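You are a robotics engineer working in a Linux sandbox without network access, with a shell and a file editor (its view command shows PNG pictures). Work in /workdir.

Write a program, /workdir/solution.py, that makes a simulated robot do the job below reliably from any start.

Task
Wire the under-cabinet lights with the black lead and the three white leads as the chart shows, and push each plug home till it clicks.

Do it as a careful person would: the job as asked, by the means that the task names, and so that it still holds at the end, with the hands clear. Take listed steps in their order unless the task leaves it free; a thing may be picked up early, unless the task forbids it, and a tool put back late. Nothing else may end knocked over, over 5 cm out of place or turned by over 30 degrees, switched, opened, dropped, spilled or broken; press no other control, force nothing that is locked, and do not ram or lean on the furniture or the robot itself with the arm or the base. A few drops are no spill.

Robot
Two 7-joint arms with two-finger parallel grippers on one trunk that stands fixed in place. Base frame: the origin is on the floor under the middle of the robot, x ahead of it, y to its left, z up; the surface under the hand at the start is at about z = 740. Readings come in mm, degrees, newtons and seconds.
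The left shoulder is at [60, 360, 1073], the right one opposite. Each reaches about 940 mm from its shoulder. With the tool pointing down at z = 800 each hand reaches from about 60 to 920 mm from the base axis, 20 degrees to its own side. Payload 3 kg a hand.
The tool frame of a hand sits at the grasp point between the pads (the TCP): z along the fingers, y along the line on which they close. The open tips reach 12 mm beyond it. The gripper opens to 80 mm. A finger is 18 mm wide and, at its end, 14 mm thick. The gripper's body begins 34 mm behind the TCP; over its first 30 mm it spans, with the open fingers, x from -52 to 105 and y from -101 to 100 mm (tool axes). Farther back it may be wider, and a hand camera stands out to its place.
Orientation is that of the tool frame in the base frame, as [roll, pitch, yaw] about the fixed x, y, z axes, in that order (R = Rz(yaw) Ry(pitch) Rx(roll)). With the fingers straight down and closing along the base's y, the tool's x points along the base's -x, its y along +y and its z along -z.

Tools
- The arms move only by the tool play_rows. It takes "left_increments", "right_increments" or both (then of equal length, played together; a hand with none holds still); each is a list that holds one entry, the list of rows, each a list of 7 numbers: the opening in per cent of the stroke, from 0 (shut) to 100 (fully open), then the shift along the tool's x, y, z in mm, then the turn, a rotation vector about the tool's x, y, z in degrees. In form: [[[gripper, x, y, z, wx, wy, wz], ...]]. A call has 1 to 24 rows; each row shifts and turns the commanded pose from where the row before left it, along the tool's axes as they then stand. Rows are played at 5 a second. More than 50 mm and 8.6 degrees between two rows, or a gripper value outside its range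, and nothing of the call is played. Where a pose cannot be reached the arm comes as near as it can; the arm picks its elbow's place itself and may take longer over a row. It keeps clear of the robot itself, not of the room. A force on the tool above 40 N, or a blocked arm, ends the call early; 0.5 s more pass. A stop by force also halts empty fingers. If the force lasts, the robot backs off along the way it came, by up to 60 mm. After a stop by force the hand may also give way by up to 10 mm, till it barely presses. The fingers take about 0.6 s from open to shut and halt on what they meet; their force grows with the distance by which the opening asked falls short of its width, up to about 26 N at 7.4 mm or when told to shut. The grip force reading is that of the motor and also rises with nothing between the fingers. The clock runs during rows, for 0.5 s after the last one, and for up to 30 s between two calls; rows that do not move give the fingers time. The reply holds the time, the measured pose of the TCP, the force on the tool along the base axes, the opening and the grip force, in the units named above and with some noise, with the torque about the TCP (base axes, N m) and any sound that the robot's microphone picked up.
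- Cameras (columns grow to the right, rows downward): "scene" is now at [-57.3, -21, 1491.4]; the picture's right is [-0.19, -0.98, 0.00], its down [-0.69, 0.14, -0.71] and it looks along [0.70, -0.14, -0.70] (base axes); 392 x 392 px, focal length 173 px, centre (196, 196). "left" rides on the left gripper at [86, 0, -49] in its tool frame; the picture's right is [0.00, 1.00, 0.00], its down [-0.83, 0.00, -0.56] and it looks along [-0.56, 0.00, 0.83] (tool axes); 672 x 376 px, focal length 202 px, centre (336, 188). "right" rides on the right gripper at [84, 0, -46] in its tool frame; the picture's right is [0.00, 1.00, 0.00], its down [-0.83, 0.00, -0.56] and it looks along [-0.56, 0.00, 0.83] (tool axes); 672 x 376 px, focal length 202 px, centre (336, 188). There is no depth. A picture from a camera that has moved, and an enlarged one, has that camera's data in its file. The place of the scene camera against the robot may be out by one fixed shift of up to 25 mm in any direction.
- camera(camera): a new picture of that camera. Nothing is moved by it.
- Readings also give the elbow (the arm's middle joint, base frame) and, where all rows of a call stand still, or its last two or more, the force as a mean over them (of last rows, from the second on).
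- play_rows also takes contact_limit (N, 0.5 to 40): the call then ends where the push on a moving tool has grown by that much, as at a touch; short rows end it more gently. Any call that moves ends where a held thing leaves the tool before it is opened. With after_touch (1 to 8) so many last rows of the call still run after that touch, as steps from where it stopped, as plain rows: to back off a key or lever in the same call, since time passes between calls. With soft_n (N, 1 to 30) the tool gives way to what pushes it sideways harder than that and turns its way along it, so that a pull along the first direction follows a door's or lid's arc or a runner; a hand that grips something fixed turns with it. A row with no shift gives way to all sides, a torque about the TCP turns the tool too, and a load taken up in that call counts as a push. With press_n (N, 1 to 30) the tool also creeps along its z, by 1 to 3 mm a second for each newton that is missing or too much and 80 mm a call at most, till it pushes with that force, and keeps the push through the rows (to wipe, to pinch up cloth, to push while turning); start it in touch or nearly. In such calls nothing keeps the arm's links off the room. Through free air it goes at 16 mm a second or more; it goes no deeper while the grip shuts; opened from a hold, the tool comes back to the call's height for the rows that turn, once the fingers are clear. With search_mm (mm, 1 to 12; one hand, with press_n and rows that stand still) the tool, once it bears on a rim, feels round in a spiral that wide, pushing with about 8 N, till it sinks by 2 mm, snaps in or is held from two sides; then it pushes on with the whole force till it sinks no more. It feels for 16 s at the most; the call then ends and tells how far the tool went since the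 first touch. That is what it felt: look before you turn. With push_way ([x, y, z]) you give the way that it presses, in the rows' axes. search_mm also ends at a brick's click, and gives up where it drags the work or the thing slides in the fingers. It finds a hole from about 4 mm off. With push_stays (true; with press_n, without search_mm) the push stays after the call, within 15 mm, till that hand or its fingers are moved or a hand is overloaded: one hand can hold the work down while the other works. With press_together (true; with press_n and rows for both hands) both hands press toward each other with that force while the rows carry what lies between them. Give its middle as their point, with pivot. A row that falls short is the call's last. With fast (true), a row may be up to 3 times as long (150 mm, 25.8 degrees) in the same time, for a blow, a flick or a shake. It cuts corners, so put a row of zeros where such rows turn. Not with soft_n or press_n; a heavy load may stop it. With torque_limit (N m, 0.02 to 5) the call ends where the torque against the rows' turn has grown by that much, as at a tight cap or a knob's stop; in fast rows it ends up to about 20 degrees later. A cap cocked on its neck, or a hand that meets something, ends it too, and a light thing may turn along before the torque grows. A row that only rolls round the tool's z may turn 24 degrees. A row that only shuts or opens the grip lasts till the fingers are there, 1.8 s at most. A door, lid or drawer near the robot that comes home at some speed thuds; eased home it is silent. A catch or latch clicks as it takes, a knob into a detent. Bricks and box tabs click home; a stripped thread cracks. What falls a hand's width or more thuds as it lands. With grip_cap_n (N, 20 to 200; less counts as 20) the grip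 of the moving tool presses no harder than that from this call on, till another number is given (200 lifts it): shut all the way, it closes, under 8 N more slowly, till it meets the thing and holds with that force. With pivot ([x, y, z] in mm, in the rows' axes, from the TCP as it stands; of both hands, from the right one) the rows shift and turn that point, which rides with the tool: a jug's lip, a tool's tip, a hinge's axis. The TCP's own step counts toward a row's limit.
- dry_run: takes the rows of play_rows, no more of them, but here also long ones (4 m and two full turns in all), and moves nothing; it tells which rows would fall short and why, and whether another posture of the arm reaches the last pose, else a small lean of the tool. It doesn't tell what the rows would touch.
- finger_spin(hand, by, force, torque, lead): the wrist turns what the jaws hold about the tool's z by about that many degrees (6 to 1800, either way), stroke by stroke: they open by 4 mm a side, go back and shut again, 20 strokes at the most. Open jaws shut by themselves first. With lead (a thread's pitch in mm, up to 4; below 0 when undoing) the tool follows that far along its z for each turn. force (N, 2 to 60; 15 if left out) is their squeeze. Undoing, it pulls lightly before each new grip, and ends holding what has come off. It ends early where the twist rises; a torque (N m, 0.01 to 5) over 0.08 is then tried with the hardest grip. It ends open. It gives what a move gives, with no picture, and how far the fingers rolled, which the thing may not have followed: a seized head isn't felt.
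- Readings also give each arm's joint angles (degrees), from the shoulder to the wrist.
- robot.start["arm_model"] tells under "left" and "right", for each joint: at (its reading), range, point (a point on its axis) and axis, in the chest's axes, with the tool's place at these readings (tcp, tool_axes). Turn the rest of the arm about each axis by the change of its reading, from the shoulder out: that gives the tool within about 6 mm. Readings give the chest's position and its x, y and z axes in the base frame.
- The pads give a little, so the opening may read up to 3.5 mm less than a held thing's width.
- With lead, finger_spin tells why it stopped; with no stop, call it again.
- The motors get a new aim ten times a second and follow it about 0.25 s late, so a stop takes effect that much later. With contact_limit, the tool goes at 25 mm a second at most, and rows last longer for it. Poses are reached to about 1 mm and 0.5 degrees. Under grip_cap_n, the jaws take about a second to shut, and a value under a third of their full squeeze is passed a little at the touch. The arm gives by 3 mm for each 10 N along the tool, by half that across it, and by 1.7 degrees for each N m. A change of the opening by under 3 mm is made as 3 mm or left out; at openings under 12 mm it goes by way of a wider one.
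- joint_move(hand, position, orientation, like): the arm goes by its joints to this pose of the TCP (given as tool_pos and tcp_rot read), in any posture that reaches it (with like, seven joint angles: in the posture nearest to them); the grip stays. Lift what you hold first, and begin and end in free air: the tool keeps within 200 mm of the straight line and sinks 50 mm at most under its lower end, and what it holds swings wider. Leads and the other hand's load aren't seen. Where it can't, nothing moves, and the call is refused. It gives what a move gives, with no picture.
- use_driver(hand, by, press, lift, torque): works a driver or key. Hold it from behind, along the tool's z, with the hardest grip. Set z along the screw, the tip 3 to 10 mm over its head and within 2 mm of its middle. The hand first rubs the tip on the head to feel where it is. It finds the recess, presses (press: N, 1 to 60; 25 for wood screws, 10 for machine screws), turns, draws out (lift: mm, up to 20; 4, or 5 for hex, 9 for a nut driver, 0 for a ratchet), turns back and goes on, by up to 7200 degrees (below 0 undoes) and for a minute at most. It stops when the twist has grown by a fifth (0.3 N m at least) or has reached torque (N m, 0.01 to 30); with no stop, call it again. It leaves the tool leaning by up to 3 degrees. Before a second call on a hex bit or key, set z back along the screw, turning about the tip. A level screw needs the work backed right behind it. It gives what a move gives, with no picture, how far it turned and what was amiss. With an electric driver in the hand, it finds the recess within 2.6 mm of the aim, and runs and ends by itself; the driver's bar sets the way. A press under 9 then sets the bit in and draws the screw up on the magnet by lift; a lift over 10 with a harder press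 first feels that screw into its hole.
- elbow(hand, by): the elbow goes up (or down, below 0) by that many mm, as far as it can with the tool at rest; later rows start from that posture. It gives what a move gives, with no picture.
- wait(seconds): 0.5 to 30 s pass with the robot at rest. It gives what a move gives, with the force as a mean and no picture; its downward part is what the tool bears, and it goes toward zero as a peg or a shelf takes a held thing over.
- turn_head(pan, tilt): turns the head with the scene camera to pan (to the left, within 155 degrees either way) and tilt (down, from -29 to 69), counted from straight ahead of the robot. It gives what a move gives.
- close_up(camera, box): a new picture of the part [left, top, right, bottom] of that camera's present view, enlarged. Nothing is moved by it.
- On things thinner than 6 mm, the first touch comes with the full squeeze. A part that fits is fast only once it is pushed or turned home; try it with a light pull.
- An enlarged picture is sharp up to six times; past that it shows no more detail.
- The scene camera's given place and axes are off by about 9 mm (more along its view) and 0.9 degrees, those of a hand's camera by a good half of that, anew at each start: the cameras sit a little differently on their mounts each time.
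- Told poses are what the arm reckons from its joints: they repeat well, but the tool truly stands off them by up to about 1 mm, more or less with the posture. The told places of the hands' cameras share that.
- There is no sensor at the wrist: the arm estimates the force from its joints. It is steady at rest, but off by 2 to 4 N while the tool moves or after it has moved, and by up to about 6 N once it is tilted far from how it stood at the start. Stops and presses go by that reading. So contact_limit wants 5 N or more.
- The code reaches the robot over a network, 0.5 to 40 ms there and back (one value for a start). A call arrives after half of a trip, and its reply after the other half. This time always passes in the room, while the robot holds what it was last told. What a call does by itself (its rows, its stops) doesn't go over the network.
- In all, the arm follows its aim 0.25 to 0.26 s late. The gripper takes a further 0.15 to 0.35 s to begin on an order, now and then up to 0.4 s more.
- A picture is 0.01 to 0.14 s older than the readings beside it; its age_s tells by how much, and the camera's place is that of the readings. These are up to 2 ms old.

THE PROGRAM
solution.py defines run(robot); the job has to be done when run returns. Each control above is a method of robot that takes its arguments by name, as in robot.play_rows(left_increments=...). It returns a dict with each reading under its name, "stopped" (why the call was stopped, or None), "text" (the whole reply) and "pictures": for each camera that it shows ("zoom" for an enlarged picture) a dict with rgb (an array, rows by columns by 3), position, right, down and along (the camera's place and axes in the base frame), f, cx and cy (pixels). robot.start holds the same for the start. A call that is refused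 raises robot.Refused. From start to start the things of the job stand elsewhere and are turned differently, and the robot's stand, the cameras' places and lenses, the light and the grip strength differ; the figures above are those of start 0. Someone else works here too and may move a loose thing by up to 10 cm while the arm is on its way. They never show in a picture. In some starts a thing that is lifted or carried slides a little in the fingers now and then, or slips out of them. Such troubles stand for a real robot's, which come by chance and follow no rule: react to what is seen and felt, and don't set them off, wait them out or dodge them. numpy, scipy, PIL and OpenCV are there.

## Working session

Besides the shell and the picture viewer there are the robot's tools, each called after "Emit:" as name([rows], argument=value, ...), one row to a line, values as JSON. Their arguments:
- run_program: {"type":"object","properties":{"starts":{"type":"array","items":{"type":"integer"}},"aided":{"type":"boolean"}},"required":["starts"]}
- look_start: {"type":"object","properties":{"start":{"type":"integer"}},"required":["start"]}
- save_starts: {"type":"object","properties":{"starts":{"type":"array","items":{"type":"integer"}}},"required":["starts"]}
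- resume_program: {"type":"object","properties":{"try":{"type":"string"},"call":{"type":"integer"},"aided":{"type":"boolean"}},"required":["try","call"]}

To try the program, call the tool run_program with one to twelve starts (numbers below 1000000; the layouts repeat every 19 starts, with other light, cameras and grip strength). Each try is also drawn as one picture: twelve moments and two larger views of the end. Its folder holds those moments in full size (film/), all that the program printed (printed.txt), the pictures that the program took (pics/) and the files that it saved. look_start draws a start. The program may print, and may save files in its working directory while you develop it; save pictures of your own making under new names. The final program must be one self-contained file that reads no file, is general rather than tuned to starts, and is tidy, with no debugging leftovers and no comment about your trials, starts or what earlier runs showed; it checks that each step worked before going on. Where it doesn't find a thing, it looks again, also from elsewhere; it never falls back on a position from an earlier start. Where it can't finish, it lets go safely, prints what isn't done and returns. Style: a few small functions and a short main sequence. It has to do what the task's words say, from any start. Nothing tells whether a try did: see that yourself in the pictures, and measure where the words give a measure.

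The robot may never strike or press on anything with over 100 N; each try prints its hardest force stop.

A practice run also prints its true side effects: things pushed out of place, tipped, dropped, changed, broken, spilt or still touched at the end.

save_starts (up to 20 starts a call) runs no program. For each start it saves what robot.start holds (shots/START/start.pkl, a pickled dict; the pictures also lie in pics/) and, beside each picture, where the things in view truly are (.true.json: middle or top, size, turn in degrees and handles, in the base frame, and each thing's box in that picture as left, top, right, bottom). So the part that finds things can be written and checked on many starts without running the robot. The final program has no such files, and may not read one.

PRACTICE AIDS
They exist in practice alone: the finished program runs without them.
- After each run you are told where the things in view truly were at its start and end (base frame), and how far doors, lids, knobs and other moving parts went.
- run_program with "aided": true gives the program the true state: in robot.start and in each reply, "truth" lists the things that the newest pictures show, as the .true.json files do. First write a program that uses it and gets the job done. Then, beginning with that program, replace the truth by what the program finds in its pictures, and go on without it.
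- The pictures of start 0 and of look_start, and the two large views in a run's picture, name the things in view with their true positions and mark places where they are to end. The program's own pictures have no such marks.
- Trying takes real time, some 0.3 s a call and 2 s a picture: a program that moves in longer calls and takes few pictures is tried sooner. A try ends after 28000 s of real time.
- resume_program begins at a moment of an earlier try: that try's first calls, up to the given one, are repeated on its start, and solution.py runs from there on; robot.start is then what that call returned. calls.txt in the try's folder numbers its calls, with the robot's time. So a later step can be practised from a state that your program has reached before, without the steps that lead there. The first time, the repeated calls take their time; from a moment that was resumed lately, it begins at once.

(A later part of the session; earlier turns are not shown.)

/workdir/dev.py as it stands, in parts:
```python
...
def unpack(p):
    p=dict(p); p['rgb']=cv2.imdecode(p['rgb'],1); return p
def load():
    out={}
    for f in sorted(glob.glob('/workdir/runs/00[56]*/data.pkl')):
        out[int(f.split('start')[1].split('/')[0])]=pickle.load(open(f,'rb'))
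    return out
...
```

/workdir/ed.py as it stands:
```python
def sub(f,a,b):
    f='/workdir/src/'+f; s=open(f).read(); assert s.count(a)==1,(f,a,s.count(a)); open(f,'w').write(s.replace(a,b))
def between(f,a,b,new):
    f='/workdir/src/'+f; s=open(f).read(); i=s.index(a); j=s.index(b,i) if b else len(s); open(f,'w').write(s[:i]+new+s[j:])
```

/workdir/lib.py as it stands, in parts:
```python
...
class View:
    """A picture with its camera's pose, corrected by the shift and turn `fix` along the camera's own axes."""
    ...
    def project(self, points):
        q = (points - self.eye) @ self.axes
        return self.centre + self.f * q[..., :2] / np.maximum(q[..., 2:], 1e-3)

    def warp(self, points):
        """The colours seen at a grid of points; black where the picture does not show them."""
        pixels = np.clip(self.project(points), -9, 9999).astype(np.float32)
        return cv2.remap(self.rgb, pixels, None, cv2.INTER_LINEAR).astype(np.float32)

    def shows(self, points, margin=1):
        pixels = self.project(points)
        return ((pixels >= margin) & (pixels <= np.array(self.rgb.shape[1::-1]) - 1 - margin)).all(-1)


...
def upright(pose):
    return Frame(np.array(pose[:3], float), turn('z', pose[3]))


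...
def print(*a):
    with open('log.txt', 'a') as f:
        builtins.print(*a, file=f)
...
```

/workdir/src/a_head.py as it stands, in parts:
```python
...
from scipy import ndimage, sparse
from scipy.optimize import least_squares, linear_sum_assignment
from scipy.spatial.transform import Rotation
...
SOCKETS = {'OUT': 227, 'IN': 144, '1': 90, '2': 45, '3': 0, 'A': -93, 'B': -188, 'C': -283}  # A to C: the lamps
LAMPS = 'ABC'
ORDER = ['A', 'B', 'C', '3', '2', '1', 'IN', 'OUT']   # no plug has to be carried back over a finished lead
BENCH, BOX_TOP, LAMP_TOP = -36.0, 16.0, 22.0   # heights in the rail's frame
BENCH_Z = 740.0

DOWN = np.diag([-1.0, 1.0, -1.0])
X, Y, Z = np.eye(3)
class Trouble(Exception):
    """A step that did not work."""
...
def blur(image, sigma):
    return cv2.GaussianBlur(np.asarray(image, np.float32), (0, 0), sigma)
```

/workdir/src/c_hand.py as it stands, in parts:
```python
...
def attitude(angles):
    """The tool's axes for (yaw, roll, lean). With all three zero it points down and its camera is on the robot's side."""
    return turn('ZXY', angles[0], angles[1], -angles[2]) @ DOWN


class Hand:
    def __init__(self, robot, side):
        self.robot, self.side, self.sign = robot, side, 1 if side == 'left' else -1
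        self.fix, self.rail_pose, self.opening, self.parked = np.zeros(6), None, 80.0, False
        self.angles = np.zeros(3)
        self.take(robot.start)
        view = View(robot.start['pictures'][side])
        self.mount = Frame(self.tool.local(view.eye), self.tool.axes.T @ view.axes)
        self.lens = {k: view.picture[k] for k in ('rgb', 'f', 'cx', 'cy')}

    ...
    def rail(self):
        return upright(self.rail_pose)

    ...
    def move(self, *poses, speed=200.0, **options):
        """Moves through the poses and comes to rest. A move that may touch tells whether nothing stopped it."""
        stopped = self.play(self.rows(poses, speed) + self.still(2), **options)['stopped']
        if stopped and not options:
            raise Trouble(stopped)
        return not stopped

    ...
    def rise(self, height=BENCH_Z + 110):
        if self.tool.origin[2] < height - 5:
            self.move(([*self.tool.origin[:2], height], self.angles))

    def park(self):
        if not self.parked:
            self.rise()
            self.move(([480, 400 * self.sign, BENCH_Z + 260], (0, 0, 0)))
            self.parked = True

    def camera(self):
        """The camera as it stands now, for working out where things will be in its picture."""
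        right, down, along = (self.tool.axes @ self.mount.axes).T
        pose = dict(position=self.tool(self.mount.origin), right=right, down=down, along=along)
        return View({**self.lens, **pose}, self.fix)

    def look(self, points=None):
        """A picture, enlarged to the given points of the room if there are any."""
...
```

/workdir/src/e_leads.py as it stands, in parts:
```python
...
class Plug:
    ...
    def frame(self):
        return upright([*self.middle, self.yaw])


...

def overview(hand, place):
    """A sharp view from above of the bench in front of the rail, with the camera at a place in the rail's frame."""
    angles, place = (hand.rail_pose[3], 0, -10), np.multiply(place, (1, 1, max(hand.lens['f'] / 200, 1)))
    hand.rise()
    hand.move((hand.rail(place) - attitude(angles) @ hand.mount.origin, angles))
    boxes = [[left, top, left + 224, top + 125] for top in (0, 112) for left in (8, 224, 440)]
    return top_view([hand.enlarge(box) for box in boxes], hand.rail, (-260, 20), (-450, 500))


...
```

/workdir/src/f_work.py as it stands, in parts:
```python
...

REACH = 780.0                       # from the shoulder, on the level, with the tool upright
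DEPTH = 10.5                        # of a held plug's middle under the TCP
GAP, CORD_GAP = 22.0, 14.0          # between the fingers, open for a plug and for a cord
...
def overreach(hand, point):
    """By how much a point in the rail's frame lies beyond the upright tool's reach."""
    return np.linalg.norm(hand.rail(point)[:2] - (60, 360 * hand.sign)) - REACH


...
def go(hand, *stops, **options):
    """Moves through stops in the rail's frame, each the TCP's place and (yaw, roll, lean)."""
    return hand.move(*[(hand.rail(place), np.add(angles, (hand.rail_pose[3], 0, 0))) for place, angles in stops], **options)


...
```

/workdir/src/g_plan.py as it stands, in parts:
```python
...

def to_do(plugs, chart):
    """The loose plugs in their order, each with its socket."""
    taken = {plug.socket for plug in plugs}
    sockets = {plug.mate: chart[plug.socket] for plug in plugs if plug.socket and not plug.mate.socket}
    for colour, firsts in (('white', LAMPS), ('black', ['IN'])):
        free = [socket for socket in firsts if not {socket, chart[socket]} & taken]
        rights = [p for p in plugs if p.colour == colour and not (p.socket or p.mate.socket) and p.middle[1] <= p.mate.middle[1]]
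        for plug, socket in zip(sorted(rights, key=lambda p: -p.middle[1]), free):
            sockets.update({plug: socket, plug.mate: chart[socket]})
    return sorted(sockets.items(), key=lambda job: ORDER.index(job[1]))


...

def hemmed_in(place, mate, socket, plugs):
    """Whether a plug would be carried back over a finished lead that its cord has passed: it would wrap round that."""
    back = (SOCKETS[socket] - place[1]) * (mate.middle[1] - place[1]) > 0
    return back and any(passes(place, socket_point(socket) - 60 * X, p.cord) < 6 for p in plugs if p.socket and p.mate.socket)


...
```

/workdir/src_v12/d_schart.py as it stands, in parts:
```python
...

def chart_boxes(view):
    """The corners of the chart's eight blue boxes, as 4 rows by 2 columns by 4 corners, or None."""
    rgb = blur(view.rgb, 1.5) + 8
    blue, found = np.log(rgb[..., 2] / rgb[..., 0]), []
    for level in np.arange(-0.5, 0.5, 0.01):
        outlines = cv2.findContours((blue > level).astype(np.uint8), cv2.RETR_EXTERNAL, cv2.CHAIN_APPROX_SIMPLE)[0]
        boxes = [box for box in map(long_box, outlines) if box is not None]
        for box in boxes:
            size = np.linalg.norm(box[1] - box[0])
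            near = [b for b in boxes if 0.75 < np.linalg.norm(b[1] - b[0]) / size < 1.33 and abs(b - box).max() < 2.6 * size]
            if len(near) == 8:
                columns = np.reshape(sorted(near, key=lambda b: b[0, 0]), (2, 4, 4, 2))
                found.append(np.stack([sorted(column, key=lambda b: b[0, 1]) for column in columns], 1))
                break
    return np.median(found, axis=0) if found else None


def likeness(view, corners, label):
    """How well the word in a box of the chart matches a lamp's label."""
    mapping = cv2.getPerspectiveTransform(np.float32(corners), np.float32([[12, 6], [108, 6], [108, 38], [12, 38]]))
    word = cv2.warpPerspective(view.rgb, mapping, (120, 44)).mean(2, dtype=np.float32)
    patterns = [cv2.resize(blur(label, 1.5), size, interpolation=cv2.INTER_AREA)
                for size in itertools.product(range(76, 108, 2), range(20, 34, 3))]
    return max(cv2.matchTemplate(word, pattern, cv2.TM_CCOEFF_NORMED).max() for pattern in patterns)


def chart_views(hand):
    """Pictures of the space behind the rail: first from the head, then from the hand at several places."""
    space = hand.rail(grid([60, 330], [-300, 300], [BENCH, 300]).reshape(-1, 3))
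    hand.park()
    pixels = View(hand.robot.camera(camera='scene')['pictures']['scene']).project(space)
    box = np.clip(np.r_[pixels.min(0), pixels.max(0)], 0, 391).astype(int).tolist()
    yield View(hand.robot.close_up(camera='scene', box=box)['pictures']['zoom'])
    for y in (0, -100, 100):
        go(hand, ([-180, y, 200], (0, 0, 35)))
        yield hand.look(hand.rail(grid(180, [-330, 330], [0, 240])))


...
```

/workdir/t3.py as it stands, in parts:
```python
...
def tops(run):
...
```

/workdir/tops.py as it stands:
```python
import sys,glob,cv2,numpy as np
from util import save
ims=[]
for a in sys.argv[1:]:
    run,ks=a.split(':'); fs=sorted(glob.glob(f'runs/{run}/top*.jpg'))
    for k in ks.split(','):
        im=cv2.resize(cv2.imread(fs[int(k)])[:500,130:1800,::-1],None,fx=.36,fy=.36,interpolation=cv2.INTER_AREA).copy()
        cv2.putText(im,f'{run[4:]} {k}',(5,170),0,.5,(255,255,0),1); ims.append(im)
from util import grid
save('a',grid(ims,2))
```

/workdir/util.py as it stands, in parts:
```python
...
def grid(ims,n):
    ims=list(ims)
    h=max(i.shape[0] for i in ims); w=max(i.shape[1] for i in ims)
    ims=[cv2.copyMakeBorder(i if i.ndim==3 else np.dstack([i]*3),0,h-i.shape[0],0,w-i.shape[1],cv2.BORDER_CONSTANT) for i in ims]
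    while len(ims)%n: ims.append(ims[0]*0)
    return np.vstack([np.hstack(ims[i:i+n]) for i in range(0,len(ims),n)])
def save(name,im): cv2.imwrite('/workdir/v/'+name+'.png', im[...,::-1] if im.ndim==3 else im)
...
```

View /workdir/start0/pics/000_scene.png

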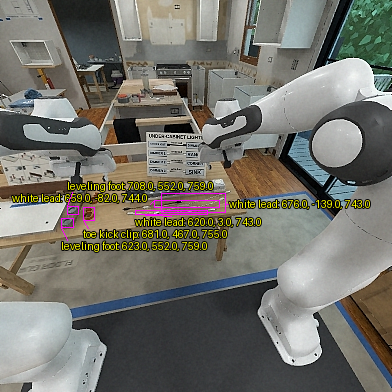

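```bash
cd /workdir && cat util.py dev.py && rm -f v/a.png && python3 -c "
import cv2,numpy as np
from util import *
ims=[cv2.imread(f'runs/014_start71/pics/{n}_zoom.png')[...,::-1] for n in ('035','039','041','044')]
print([i.shape for i in ims])
ims=[cv2.resize(i,(672,int(672*i.shape[0]/i.shape[1]))) for i in ims]
H=max(i.shape[0] for i in ims)
ims=[np.pad(i,((0,H-i.shape[0]),(0,0),(0,0))) for i in ims]
save('a',grid(ims,2))
"
```

```text
import numpy as np, cv2, pickle, json
def ortho(p, z, x0=500, x1=950, y0=-450, y1=400, s=1.0):
    # rows: x decreasing, columns: y decreasing
    ys = y1 - (np.arange(int((y1-y0)*s))+.5)/s
    xs = x1 - (np.arange(int((x1-x0)*s))+.5)/s
    Y,X = np.meshgrid(ys,xs)
    P = np.stack([X,Y,np.full_like(X,z)],-1)-np.asarray(p['position'])
    d = P@np.asarray(p['along'])
    u = p['cx']+p['f']*(P@np.asarray(p['right']))/d-.5
    v = p['cy']+p['f']*(P@np.asarray(p['down']))/d-.5
    u[d<=0]=-1
    return cv2.remap(p['rgb'],u.astype('f4'),v.astype('f4'),cv2.INTER_CUBIC)
def grid(ims,n):
    ims=list(ims)
    h=max(i.shape[0] for i in ims); w=max(i.shape[1] for i in ims)
    ims=[cv2.copyMakeBorder(i if i.ndim==3 else np.dstack([i]*3),0,h-i.shape[0],0,w-i.shape[1],cv2.BORDER_CONSTANT) for i in ims]
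    while len(ims)%n: ims.append(ims[0]*0)
    return np.vstack([np.hstack(ims[i:i+n]) for i in range(0,len(ims),n)])
def save(name,im): cv2.imwrite('/workdir/v/'+name+'.png', im[...,::-1] if im.ndim==3 else im)
def ray(p,u,v):
    d=np.asarray(p['along'])+np.asarray(p['right'])*(u-p['cx'])/p['f']+np.asarray(p['down'])*(v-p['cy'])/p['f']
    return np.asarray(p['position'],float), d/np.linalg.norm(d)
def tri(rays):
    A=np.zeros((3,3));b=np.zeros(3)
    for o,d in rays:
        M=np.eye(3)-np.outer(d,d);A+=M;b+=M@o
    x=np.linalg.solve(A,b)
    return x.round(1),[round(float(np.linalg.norm(np.cross(x-o,d))),1) for o,d in rays]
def plane(p,o,eu,ev,w,h,s=1.0):
    U,V=np.meshgrid((np.arange(int(w*s))+.5)/s,(np.arange(int(h*s))+.5)/s)
    P=np.asarray(o,float)+U[...,None]*np.asarray(eu)+V[...,None]*np.asarray(ev)-np.asarray(p['position'])
    d = P@np.asarray(p['along'])
    u = p['cx']+p['f']*(P@np.asarray(p['right']))/d-.5
    v = p['cy']+p['f']*(P@np.asarray(p['down']))/d-.5
    u[d<=0]=-1
    return cv2.remap(p['rgb'],u.astype('f4'),v.astype('f4'),cv2.INTER_CUBIC)
from scipy.spatial.transform import Rotation as Rot
CAL0={'right':np.array([10.82,6.316,-10.552,0.291,0.329,-0.573]),'left':np.array([-0.689,0.788,3.496,-0.283,0.331,0.028])}
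def fix(c,x):
    c=dict(c); A=np.array([c['right'],c['down'],c['along']]).T
    M=np.array([[0,1,0],[-.827,0,-.562],[-.562,0,.827]]).T
    R=A@M.T
    c['position']=c['position']+R@x[:3]
    A=A@Rot.from_rotvec(x[3:6],degrees=True).as_matrix()
    c['right'],c['down'],c['along']=A.T
    return c
def ticks(im,s,u0,v0,du,dv,step=10):
    im=im.copy()
    for i in range(0,int(im.shape[1]/s)+1,step):
        cv2.line(im,(int(i*s),0),(int(i*s),8),(255,0,0),1)
        if i%(2*step)==0 or s>5: cv2.putText(im,str(u0+du*i),(int(i*s)-10,20),0,.4,(255,0,0),1)
    for i in range(0,int(im.shape[0]/s)+1,step):
        cv2.line(im,(0,int(i*s)),(8,int(i*s)),(255,0,0),1); cv2.putText(im,str(v0+dv*i),(10,int(i*s)+4),0,.4,(255,0,0),1)
    return im
import glob,pickle,sys,time,os
import numpy as np, cv2
src=''.join(open(f).read() for f in sorted(glob.glob('/workdir/src/[a-y]_*.py')))
open('/workdir/lib.py','w').write(src)
from lib import *
from util import save, grid as tile
def unpack(p):
    p=dict(p); p['rgb']=cv2.imdecode(p['rgb'],1); return p
def load():
    out={}
    for f in sorted(glob.glob('/workdir/runs/00[56]*/data.pkl')):
        out[int(f.split('start')[1].split('/')[0])]=pickle.load(open(f,'rb'))
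    return out
def u8(x): return np.clip(x,0,255).astype('u1')
[(376, 672, 3), (392, 392, 3), (376, 672, 3), (376, 672, 3)]
```

View /workdir/v/a.png

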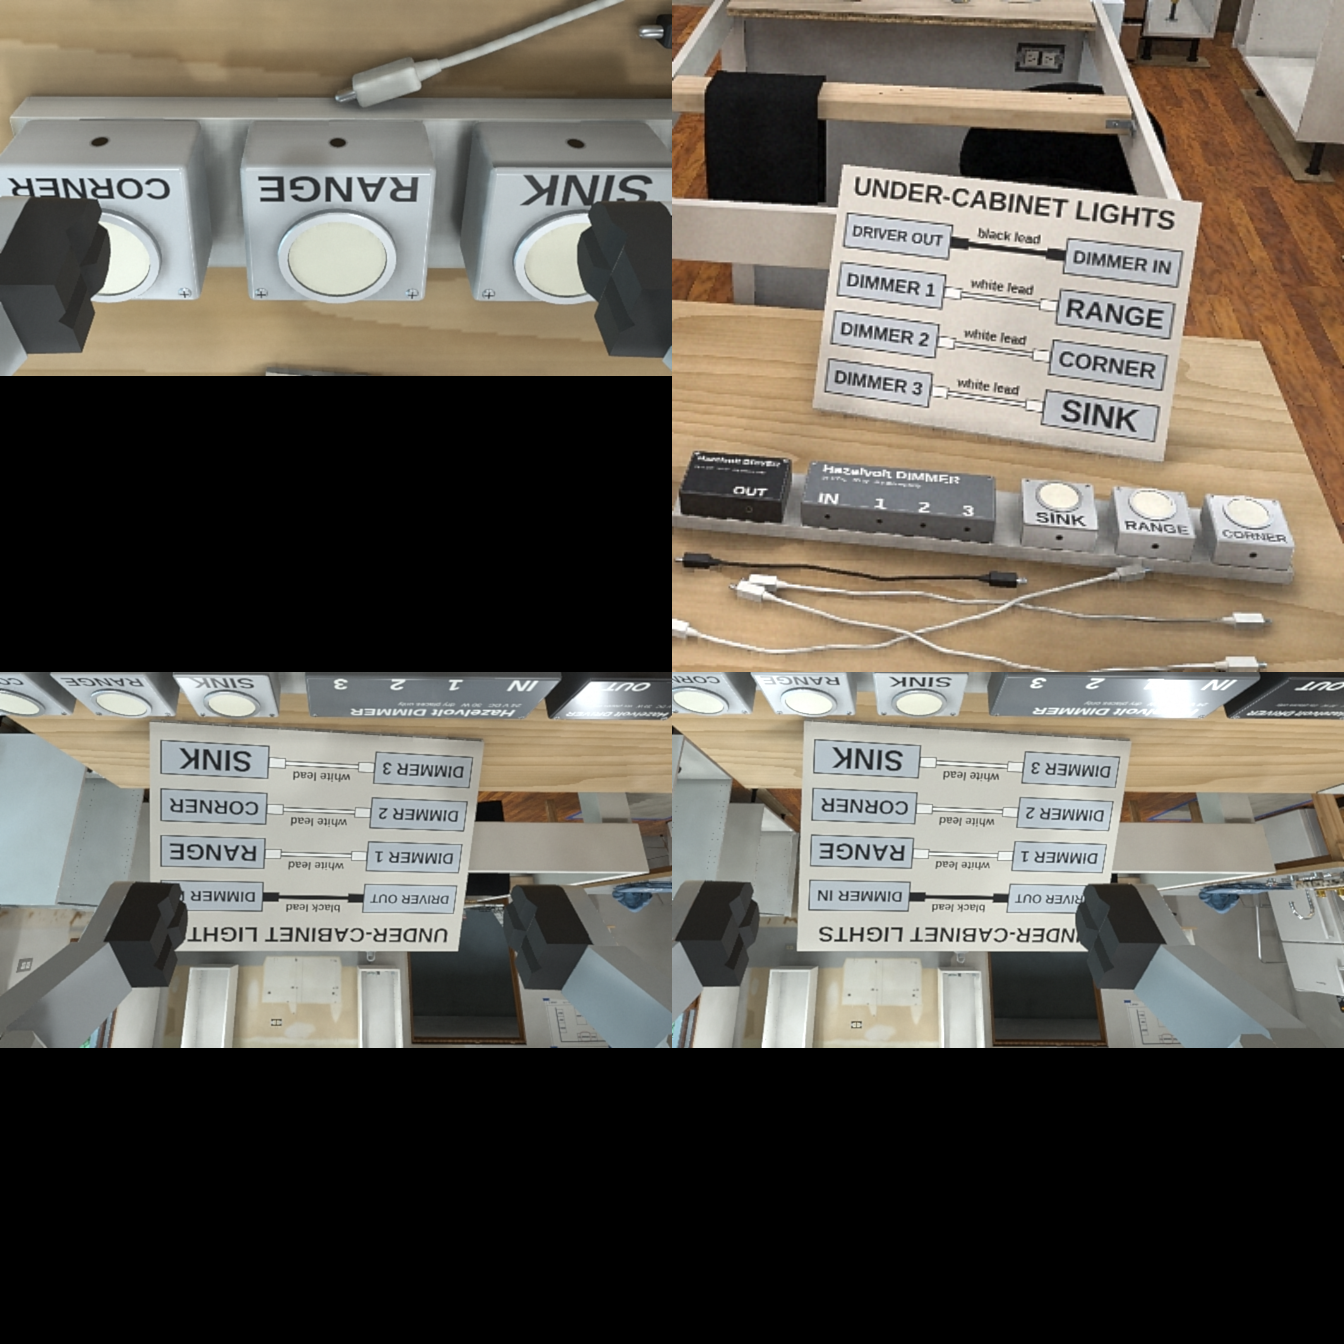

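```bash
cd /workdir && python3 - <<'E'
from t3 import *
for run in ('014_start67','014_start57','014_start62'):
    T,pose=tops(run)
    print(run,np.round(pose,1))
    for name,top,seats in T[:4]:
        print(name,top.eye.round(),round(top.f),top.picture['shown'].mean().round(2),top.rgb.shape)
E
cat runs/014_start67/pics/041_zoom.json 2>/dev/null | head -c 600; ls runs/014_start67/pics | sed -n 30,60p | tr '\n' ' '; rm -f v/a.png; python3 tops.py 014_start67:0,1,2,3,4,5 014_start57:2,3,4,5
```

```text
{"position": [646.3, 8.3, 1076.6], "right": [-0.0007, 1.0, -0.0032], "down": [0.9062, 0.002, 0.4229], "along": [0.4229, -0.0026, -0.9062], "f": 607.5, "cx": 984.0, "cy": 228.5, "age_s": 0.021}033_zoom.png 035_scene.json 035_scene.png 036_zoom.json 036_zoom.png 038_zoom.json 038_zoom.png 039_zoom.json 039_zoom.png 040_zoom.json 040_zoom.png 041_zoom.json 041_zoom.png 042_zoom.json 042_zoom.png 043_zoom.json 043_zoom.png 046_zoom.json 046_zoom.png 057_zoom.json 057_zoom.png 075_zoom.json 075_zoom.png 076_zoom.json 076_zoom.png 077_zoom.json 077_zoom.png 078_zoom.json 078_zoom.png 079_zoom.json 079_zoom.png 
```

View /workdir/v/a.png

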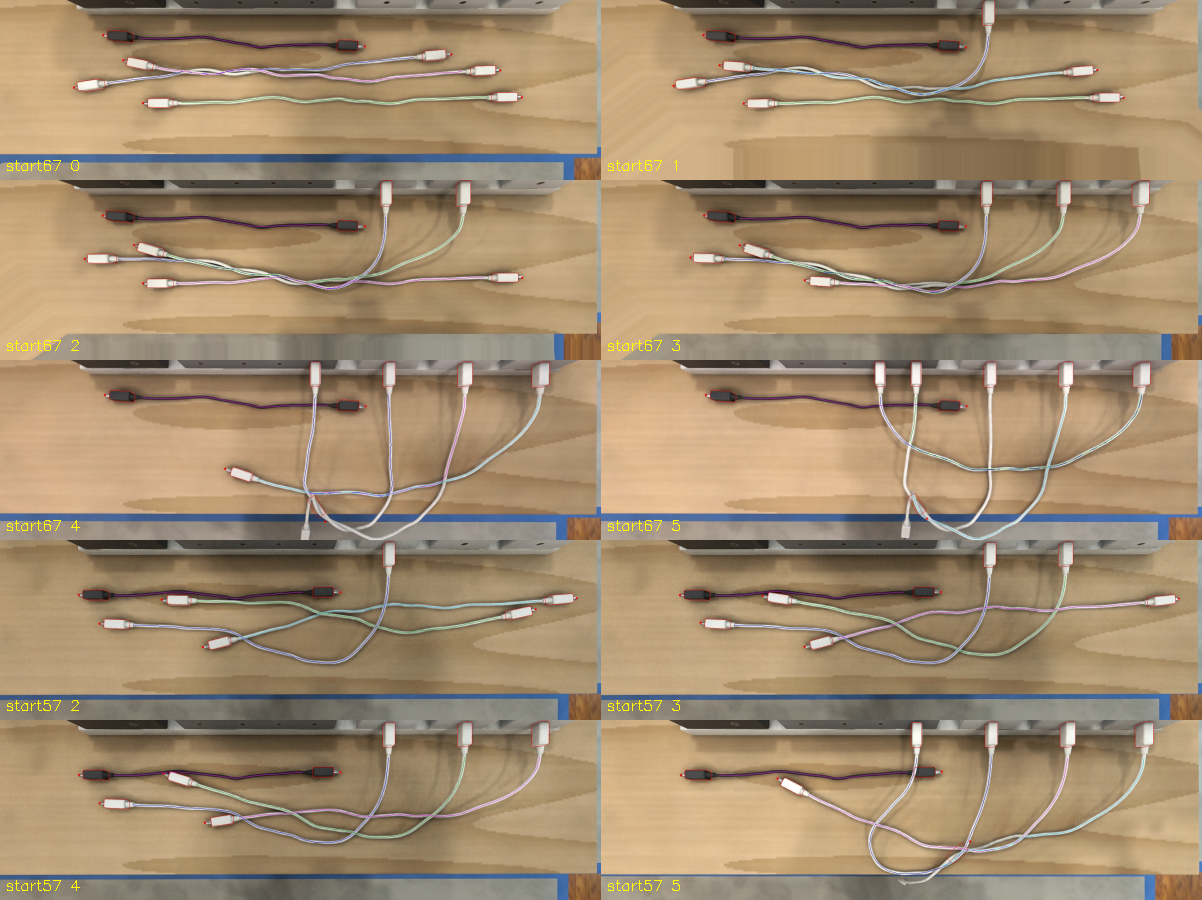

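```bash
cd /workdir && rm -f log.txt; python3 - <<'E'
from t3 import *
print=builtins.print
for run in ('014_start67','014_start57'):
    T,pose=tops(run)
    print(run,np.round(pose,1))
    for name,top,seats in T[:5]:
        print(name,top.eye.round(),round(top.f),top.picture['shown'].mean().round(2),top.rgb.shape)
E
grep -n -A3 -B6 "" runs/014_start67/calls.txt | sed -n 68,84p | cut -c1-260; cat runs/014_start67/pics/075_zoom.json
```

```text
014_start67 [793.8  17.3 775.8   0. ]
top00 [-142.  -12.  296.] 659 0.94 (560, 1900, 3)
top02 [-114.  -26.  232.] 531 0.62 (560, 1900, 3)
top04 [-118.  -33.  257.] 582 0.72 (560, 1900, 3)
top06 [-122.  -34.  268.] 603 0.77 (560, 1900, 3)
top08 [-137.   20.  313.] 694 0.97 (560, 1900, 3)
014_start57 [ 7.453e+02 -3.340e+01  7.756e+02 -2.000e-01]
top00 [-130.   18.  313.] 694 0.95 (560, 1900, 3)
top01 [-130.   18.  314.] 695 0.95 (560, 1900, 3)
top03 [-132.   18.  314.] 696 0.96 (560, 1900, 3)
top05 [-132.   18.  315.] 697 0.96 (560, 1900, 3)
top07 [-131.   19.  314.] 696 0.95 (560, 1900, 3)
68:68 99.2 s close_up
69:69 115.5 s play_rows
70:70 115.5 s close_up
71:71 117.5 s play_rows
72:72 119.2 s play_rows
73:73 120.3 s play_rows
74:74 121.3 s play_rows
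75:75 122.4 s play_rows
76:76 127.5 s play_rows
77:77 129.1 s play_rows
78:78 129.1 s close_up
79:79 130.5 s play_rows
80:80 131.6 s play_rows
81:81 133.1 s play_rows
82:82 134.7 s play_rows
83:83 136.2 s play_rows
84:84 137.7 s play_rows
{"position": [674.1, -5.1, 1012.2], "right": [0.0023, 1.0, -0.0029], "down": [0.8834, -0.0006, 0.4687], "along": [0.4687, -0.0036, -0.8834], "f": 607.5, "cx": 984.0, "cy": 564.0, "age_s": 0.05}
```

```bash
cd /workdir && cp -r src src_v14 && python3 - <<'E'
from ed import *
between('d_schart.py','def chart_boxes','    blue, found',
'''def chart_boxes(picture):
    """The corners of the chart's eight blue boxes, as 4 rows by 2 columns by 4 corners, or None."""
    rgb = blur(picture, 1.5) + 8
''')
sub('d_schart.py','def likeness(view, corners, label):','def likeness(picture, corners, label):')
sub('d_schart.py','cv2.warpPerspective(view.rgb, mapping','cv2.warpPerspective(picture, mapping')
between('d_schart.py','def chart_views',None,
'''def lamp_labels(hand, height):
    spots = [hand.rail(grid(np.arange(19, 2, -0.3), SOCKETS[lamp] + np.arange(32, -32, -0.3), BOX_TOP)) for lamp in LAMPS]
    go(hand, ([-30, SOCKETS['B'], height], (0, 0, 0)))
    view = hand.look(spots)
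    return [view.warp(spot).mean(2) for spot in spots]


def chart_picture(hand, y):
    """An upright picture of the space behind the rail: from the hand at a place along it, or else from the head."""
    if y is not None:
        go(hand, ([-180, y, 200], (0, 0, 35)))
        return hand.look(hand.rail(grid(180, [-330, 330], [0, 240]))).rgb[::-1, ::-1].copy()
    hand.park()
    space = hand.rail(grid([60, 330], [-300, 300], [BENCH, 300]).reshape(-1, 3))
    pixels = View(hand.robot.camera(camera='scene')['pictures']['scene']).project(space)
    box = np.clip(np.r_[pixels.min(0), pixels.max(0)], 0, 391).astype(int).tolist()
    return hand.robot.close_up(camera='scene', box=box)['pictures']['zoom']['rgb']


def read_chart(hand):
    """For each socket, the one that it is to be joined to. The chart's words are matched with the lamps' labels."""
    for height, y in ((140, None), (160, -50), (130, -120), (180, 20)):
        labels, picture = lamp_labels(hand, height), chart_picture(hand, y)
        boxes = chart_boxes(picture)
        if boxes is not None:
            match = np.array([[likeness(picture, box, label) for label in labels] for box in boxes[1:, 1]])
            lamps, ranked = match.argmax(1), np.sort(match)
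            print('chart', match.astype(float).round(2).tolist())  # DEV
            if len(set(lamps)) == 3 and (ranked[:, 2] > np.maximum(ranked[:, 1] + 0.15, 0.6)).all():
                pairs = [('OUT', 'IN')] + [(str(row + 1), LAMPS[lamp]) for row, lamp in enumerate(lamps)]
                return dict(pairs + [pair[::-1] for pair in pairs])
    raise Trouble('the chart could not be read')


''')
sub('a_head.py','from scipy.optimize import least_squares, linear_sum_assignment','from scipy.optimize import least_squares')
sub('a_head.py',"ORDER = ['A', 'B', 'C', '3', '2', '1', 'IN', 'OUT']   # no plug has to be carried back over a finished lead\n",'')
between('g_plan.py','def to_do','    taken =',
'''def to_do(plugs, chart):
    """The loose plugs in their order, each with its socket.

    The white lead that makes the longest loop is closed last, when it can no longer sweep another off the bench.
    """
    order = [*LAMPS, *sorted('123', key=lambda socket: SOCKETS[chart[socket]] - SOCKETS[socket]), 'IN', 'OUT']
''')
sub('g_plan.py','ORDER.index(job[1])','order.index(job[1])')
between('g_plan.py','def hemmed_in','    return back and',
'''def hemmed_in(place, mate, socket, plugs):
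    """Whether a plug of the short lead would be carried back over a finished one and wrap its cord round that."""
    back = mate.colour == 'black' and (SOCKETS[socket] - place[1]) * (mate.middle[1] - place[1]) > 0
''')
between('e_leads.py','def overview','    boxes = ',
'''def overview(hand, place):
    """A sharp view from above of the bench in front of the rail, with the camera near a place in the rail's frame."""
    angles, place = (hand.rail_pose[3], 0, -10), np.multiply(place, (1, 1, max(hand.lens['f'] / 200, 1)))
    way = hand.rail(place) - attitude(angles) @ hand.mount.origin - hand.shoulder
    way[:2] *= min((REACH - 40) / np.linalg.norm(way[:2]), 1)
    hand.rise()
    hand.move((hand.shoulder + way, angles))
''')
sub('c_hand.py',"        self.angles = np.zeros(3)\n","        self.angles, self.shoulder = np.zeros(3), np.array([60, 360 * self.sign, 1073])\n")
sub('f_work.py',"np.linalg.norm(hand.rail(point)[:2] - (60, 360 * hand.sign)) - REACH","np.linalg.norm((hand.rail(point) - hand.shoulder)[:2]) - REACH")
sub('f_work.py',"REACH = 780.0                       # from the shoulder, on the level, with the tool upright\n","")
sub('a_head.py',"BENCH_Z = 740.0\n","BENCH_Z = 740.0\nREACH = 780.0   # from the shoulder, on the level, with the tool upright\n")
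E
./build.sh && python3 - <<'E'
from dev import *
print=builtins.print
D=load(); d=list(D.values())[0]
r=d['right']; rail=upright(r['rail']); tiles=[View(unpack(p),r['fix']) for p in r['tiles'][1:]]
L=[]
for n in LAMPS:
    pts=rail(grid(np.arange(19, 2, -0.3), SOCKETS[n] + np.arange(32, -32, -0.3), BOX_TOP))
    tv=max(tiles,key=lambda tv:tv.shows(pts).mean()); L.append(tv.warp(pts).mean(2))
for n in ('039','041','044','046'):
    im=cv2.imread(f'runs/014_start71/pics/{n}_zoom.png')[...,::-1]
    im=im.copy() if n=='039' else im[::-1,::-1].copy()
    b=chart_boxes(im)
    print(n,None if b is None else np.array([[likeness(im,b[i,1],l) for l in L] for i in (1,2,3)],float).round(2).tolist())
print([ *sorted('123', key=lambda socket: SOCKETS[{'1':'B','2':'C','3':'A'}[socket]] - SOCKETS[socket])])
E
grep -n "Shoulder\|shoulder" /dev/null; python3 -c "
import pickle,glob
for f in sorted(glob.glob('shots/*/start.pkl'))[:40]:
    s=pickle.load(open(f,'rb')); print(f.split('/')[1],[ (k,s[k]) for k in s if 'chest' in k and 'pos' in k] or s.get('chest'))
" | head -8
```

```text
039 [[0.43, 0.92, 0.55], [0.36, 0.4, 0.9], [0.94, 0.4, 0.39]]
041 [[0.06, 0.24, 0.09], [0.41, 0.95, 0.49], [0.42, 0.46, 0.94]]
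044 [[0.39, 0.41, 0.92], [0.94, 0.42, 0.41], [0.19, 0.2, 0.17]]
046 [[0.43, 0.95, 0.53], [0.41, 0.42, 0.96], [0.96, 0.4, 0.42]]
['2', '1', '3']
0 [('chest position', [0.0, 0.0, 1072.8])]
1 [('chest position', [-0.1, -0.1, 1073.0])]
10 [('chest position', [0.0, 0.2, 1072.9])]
11 [('chest position', [-0.0, 0.0, 1073.1])]
12 [('chest position', [0.1, -0.1, 1073.1])]
13 [('chest position', [0.1, -0.0, 1073.0])]
14 [('chest position', [0.0, 0.1, 1073.0])]
15 [('chest position', [0.0, -0.1, 1073.0])]
```

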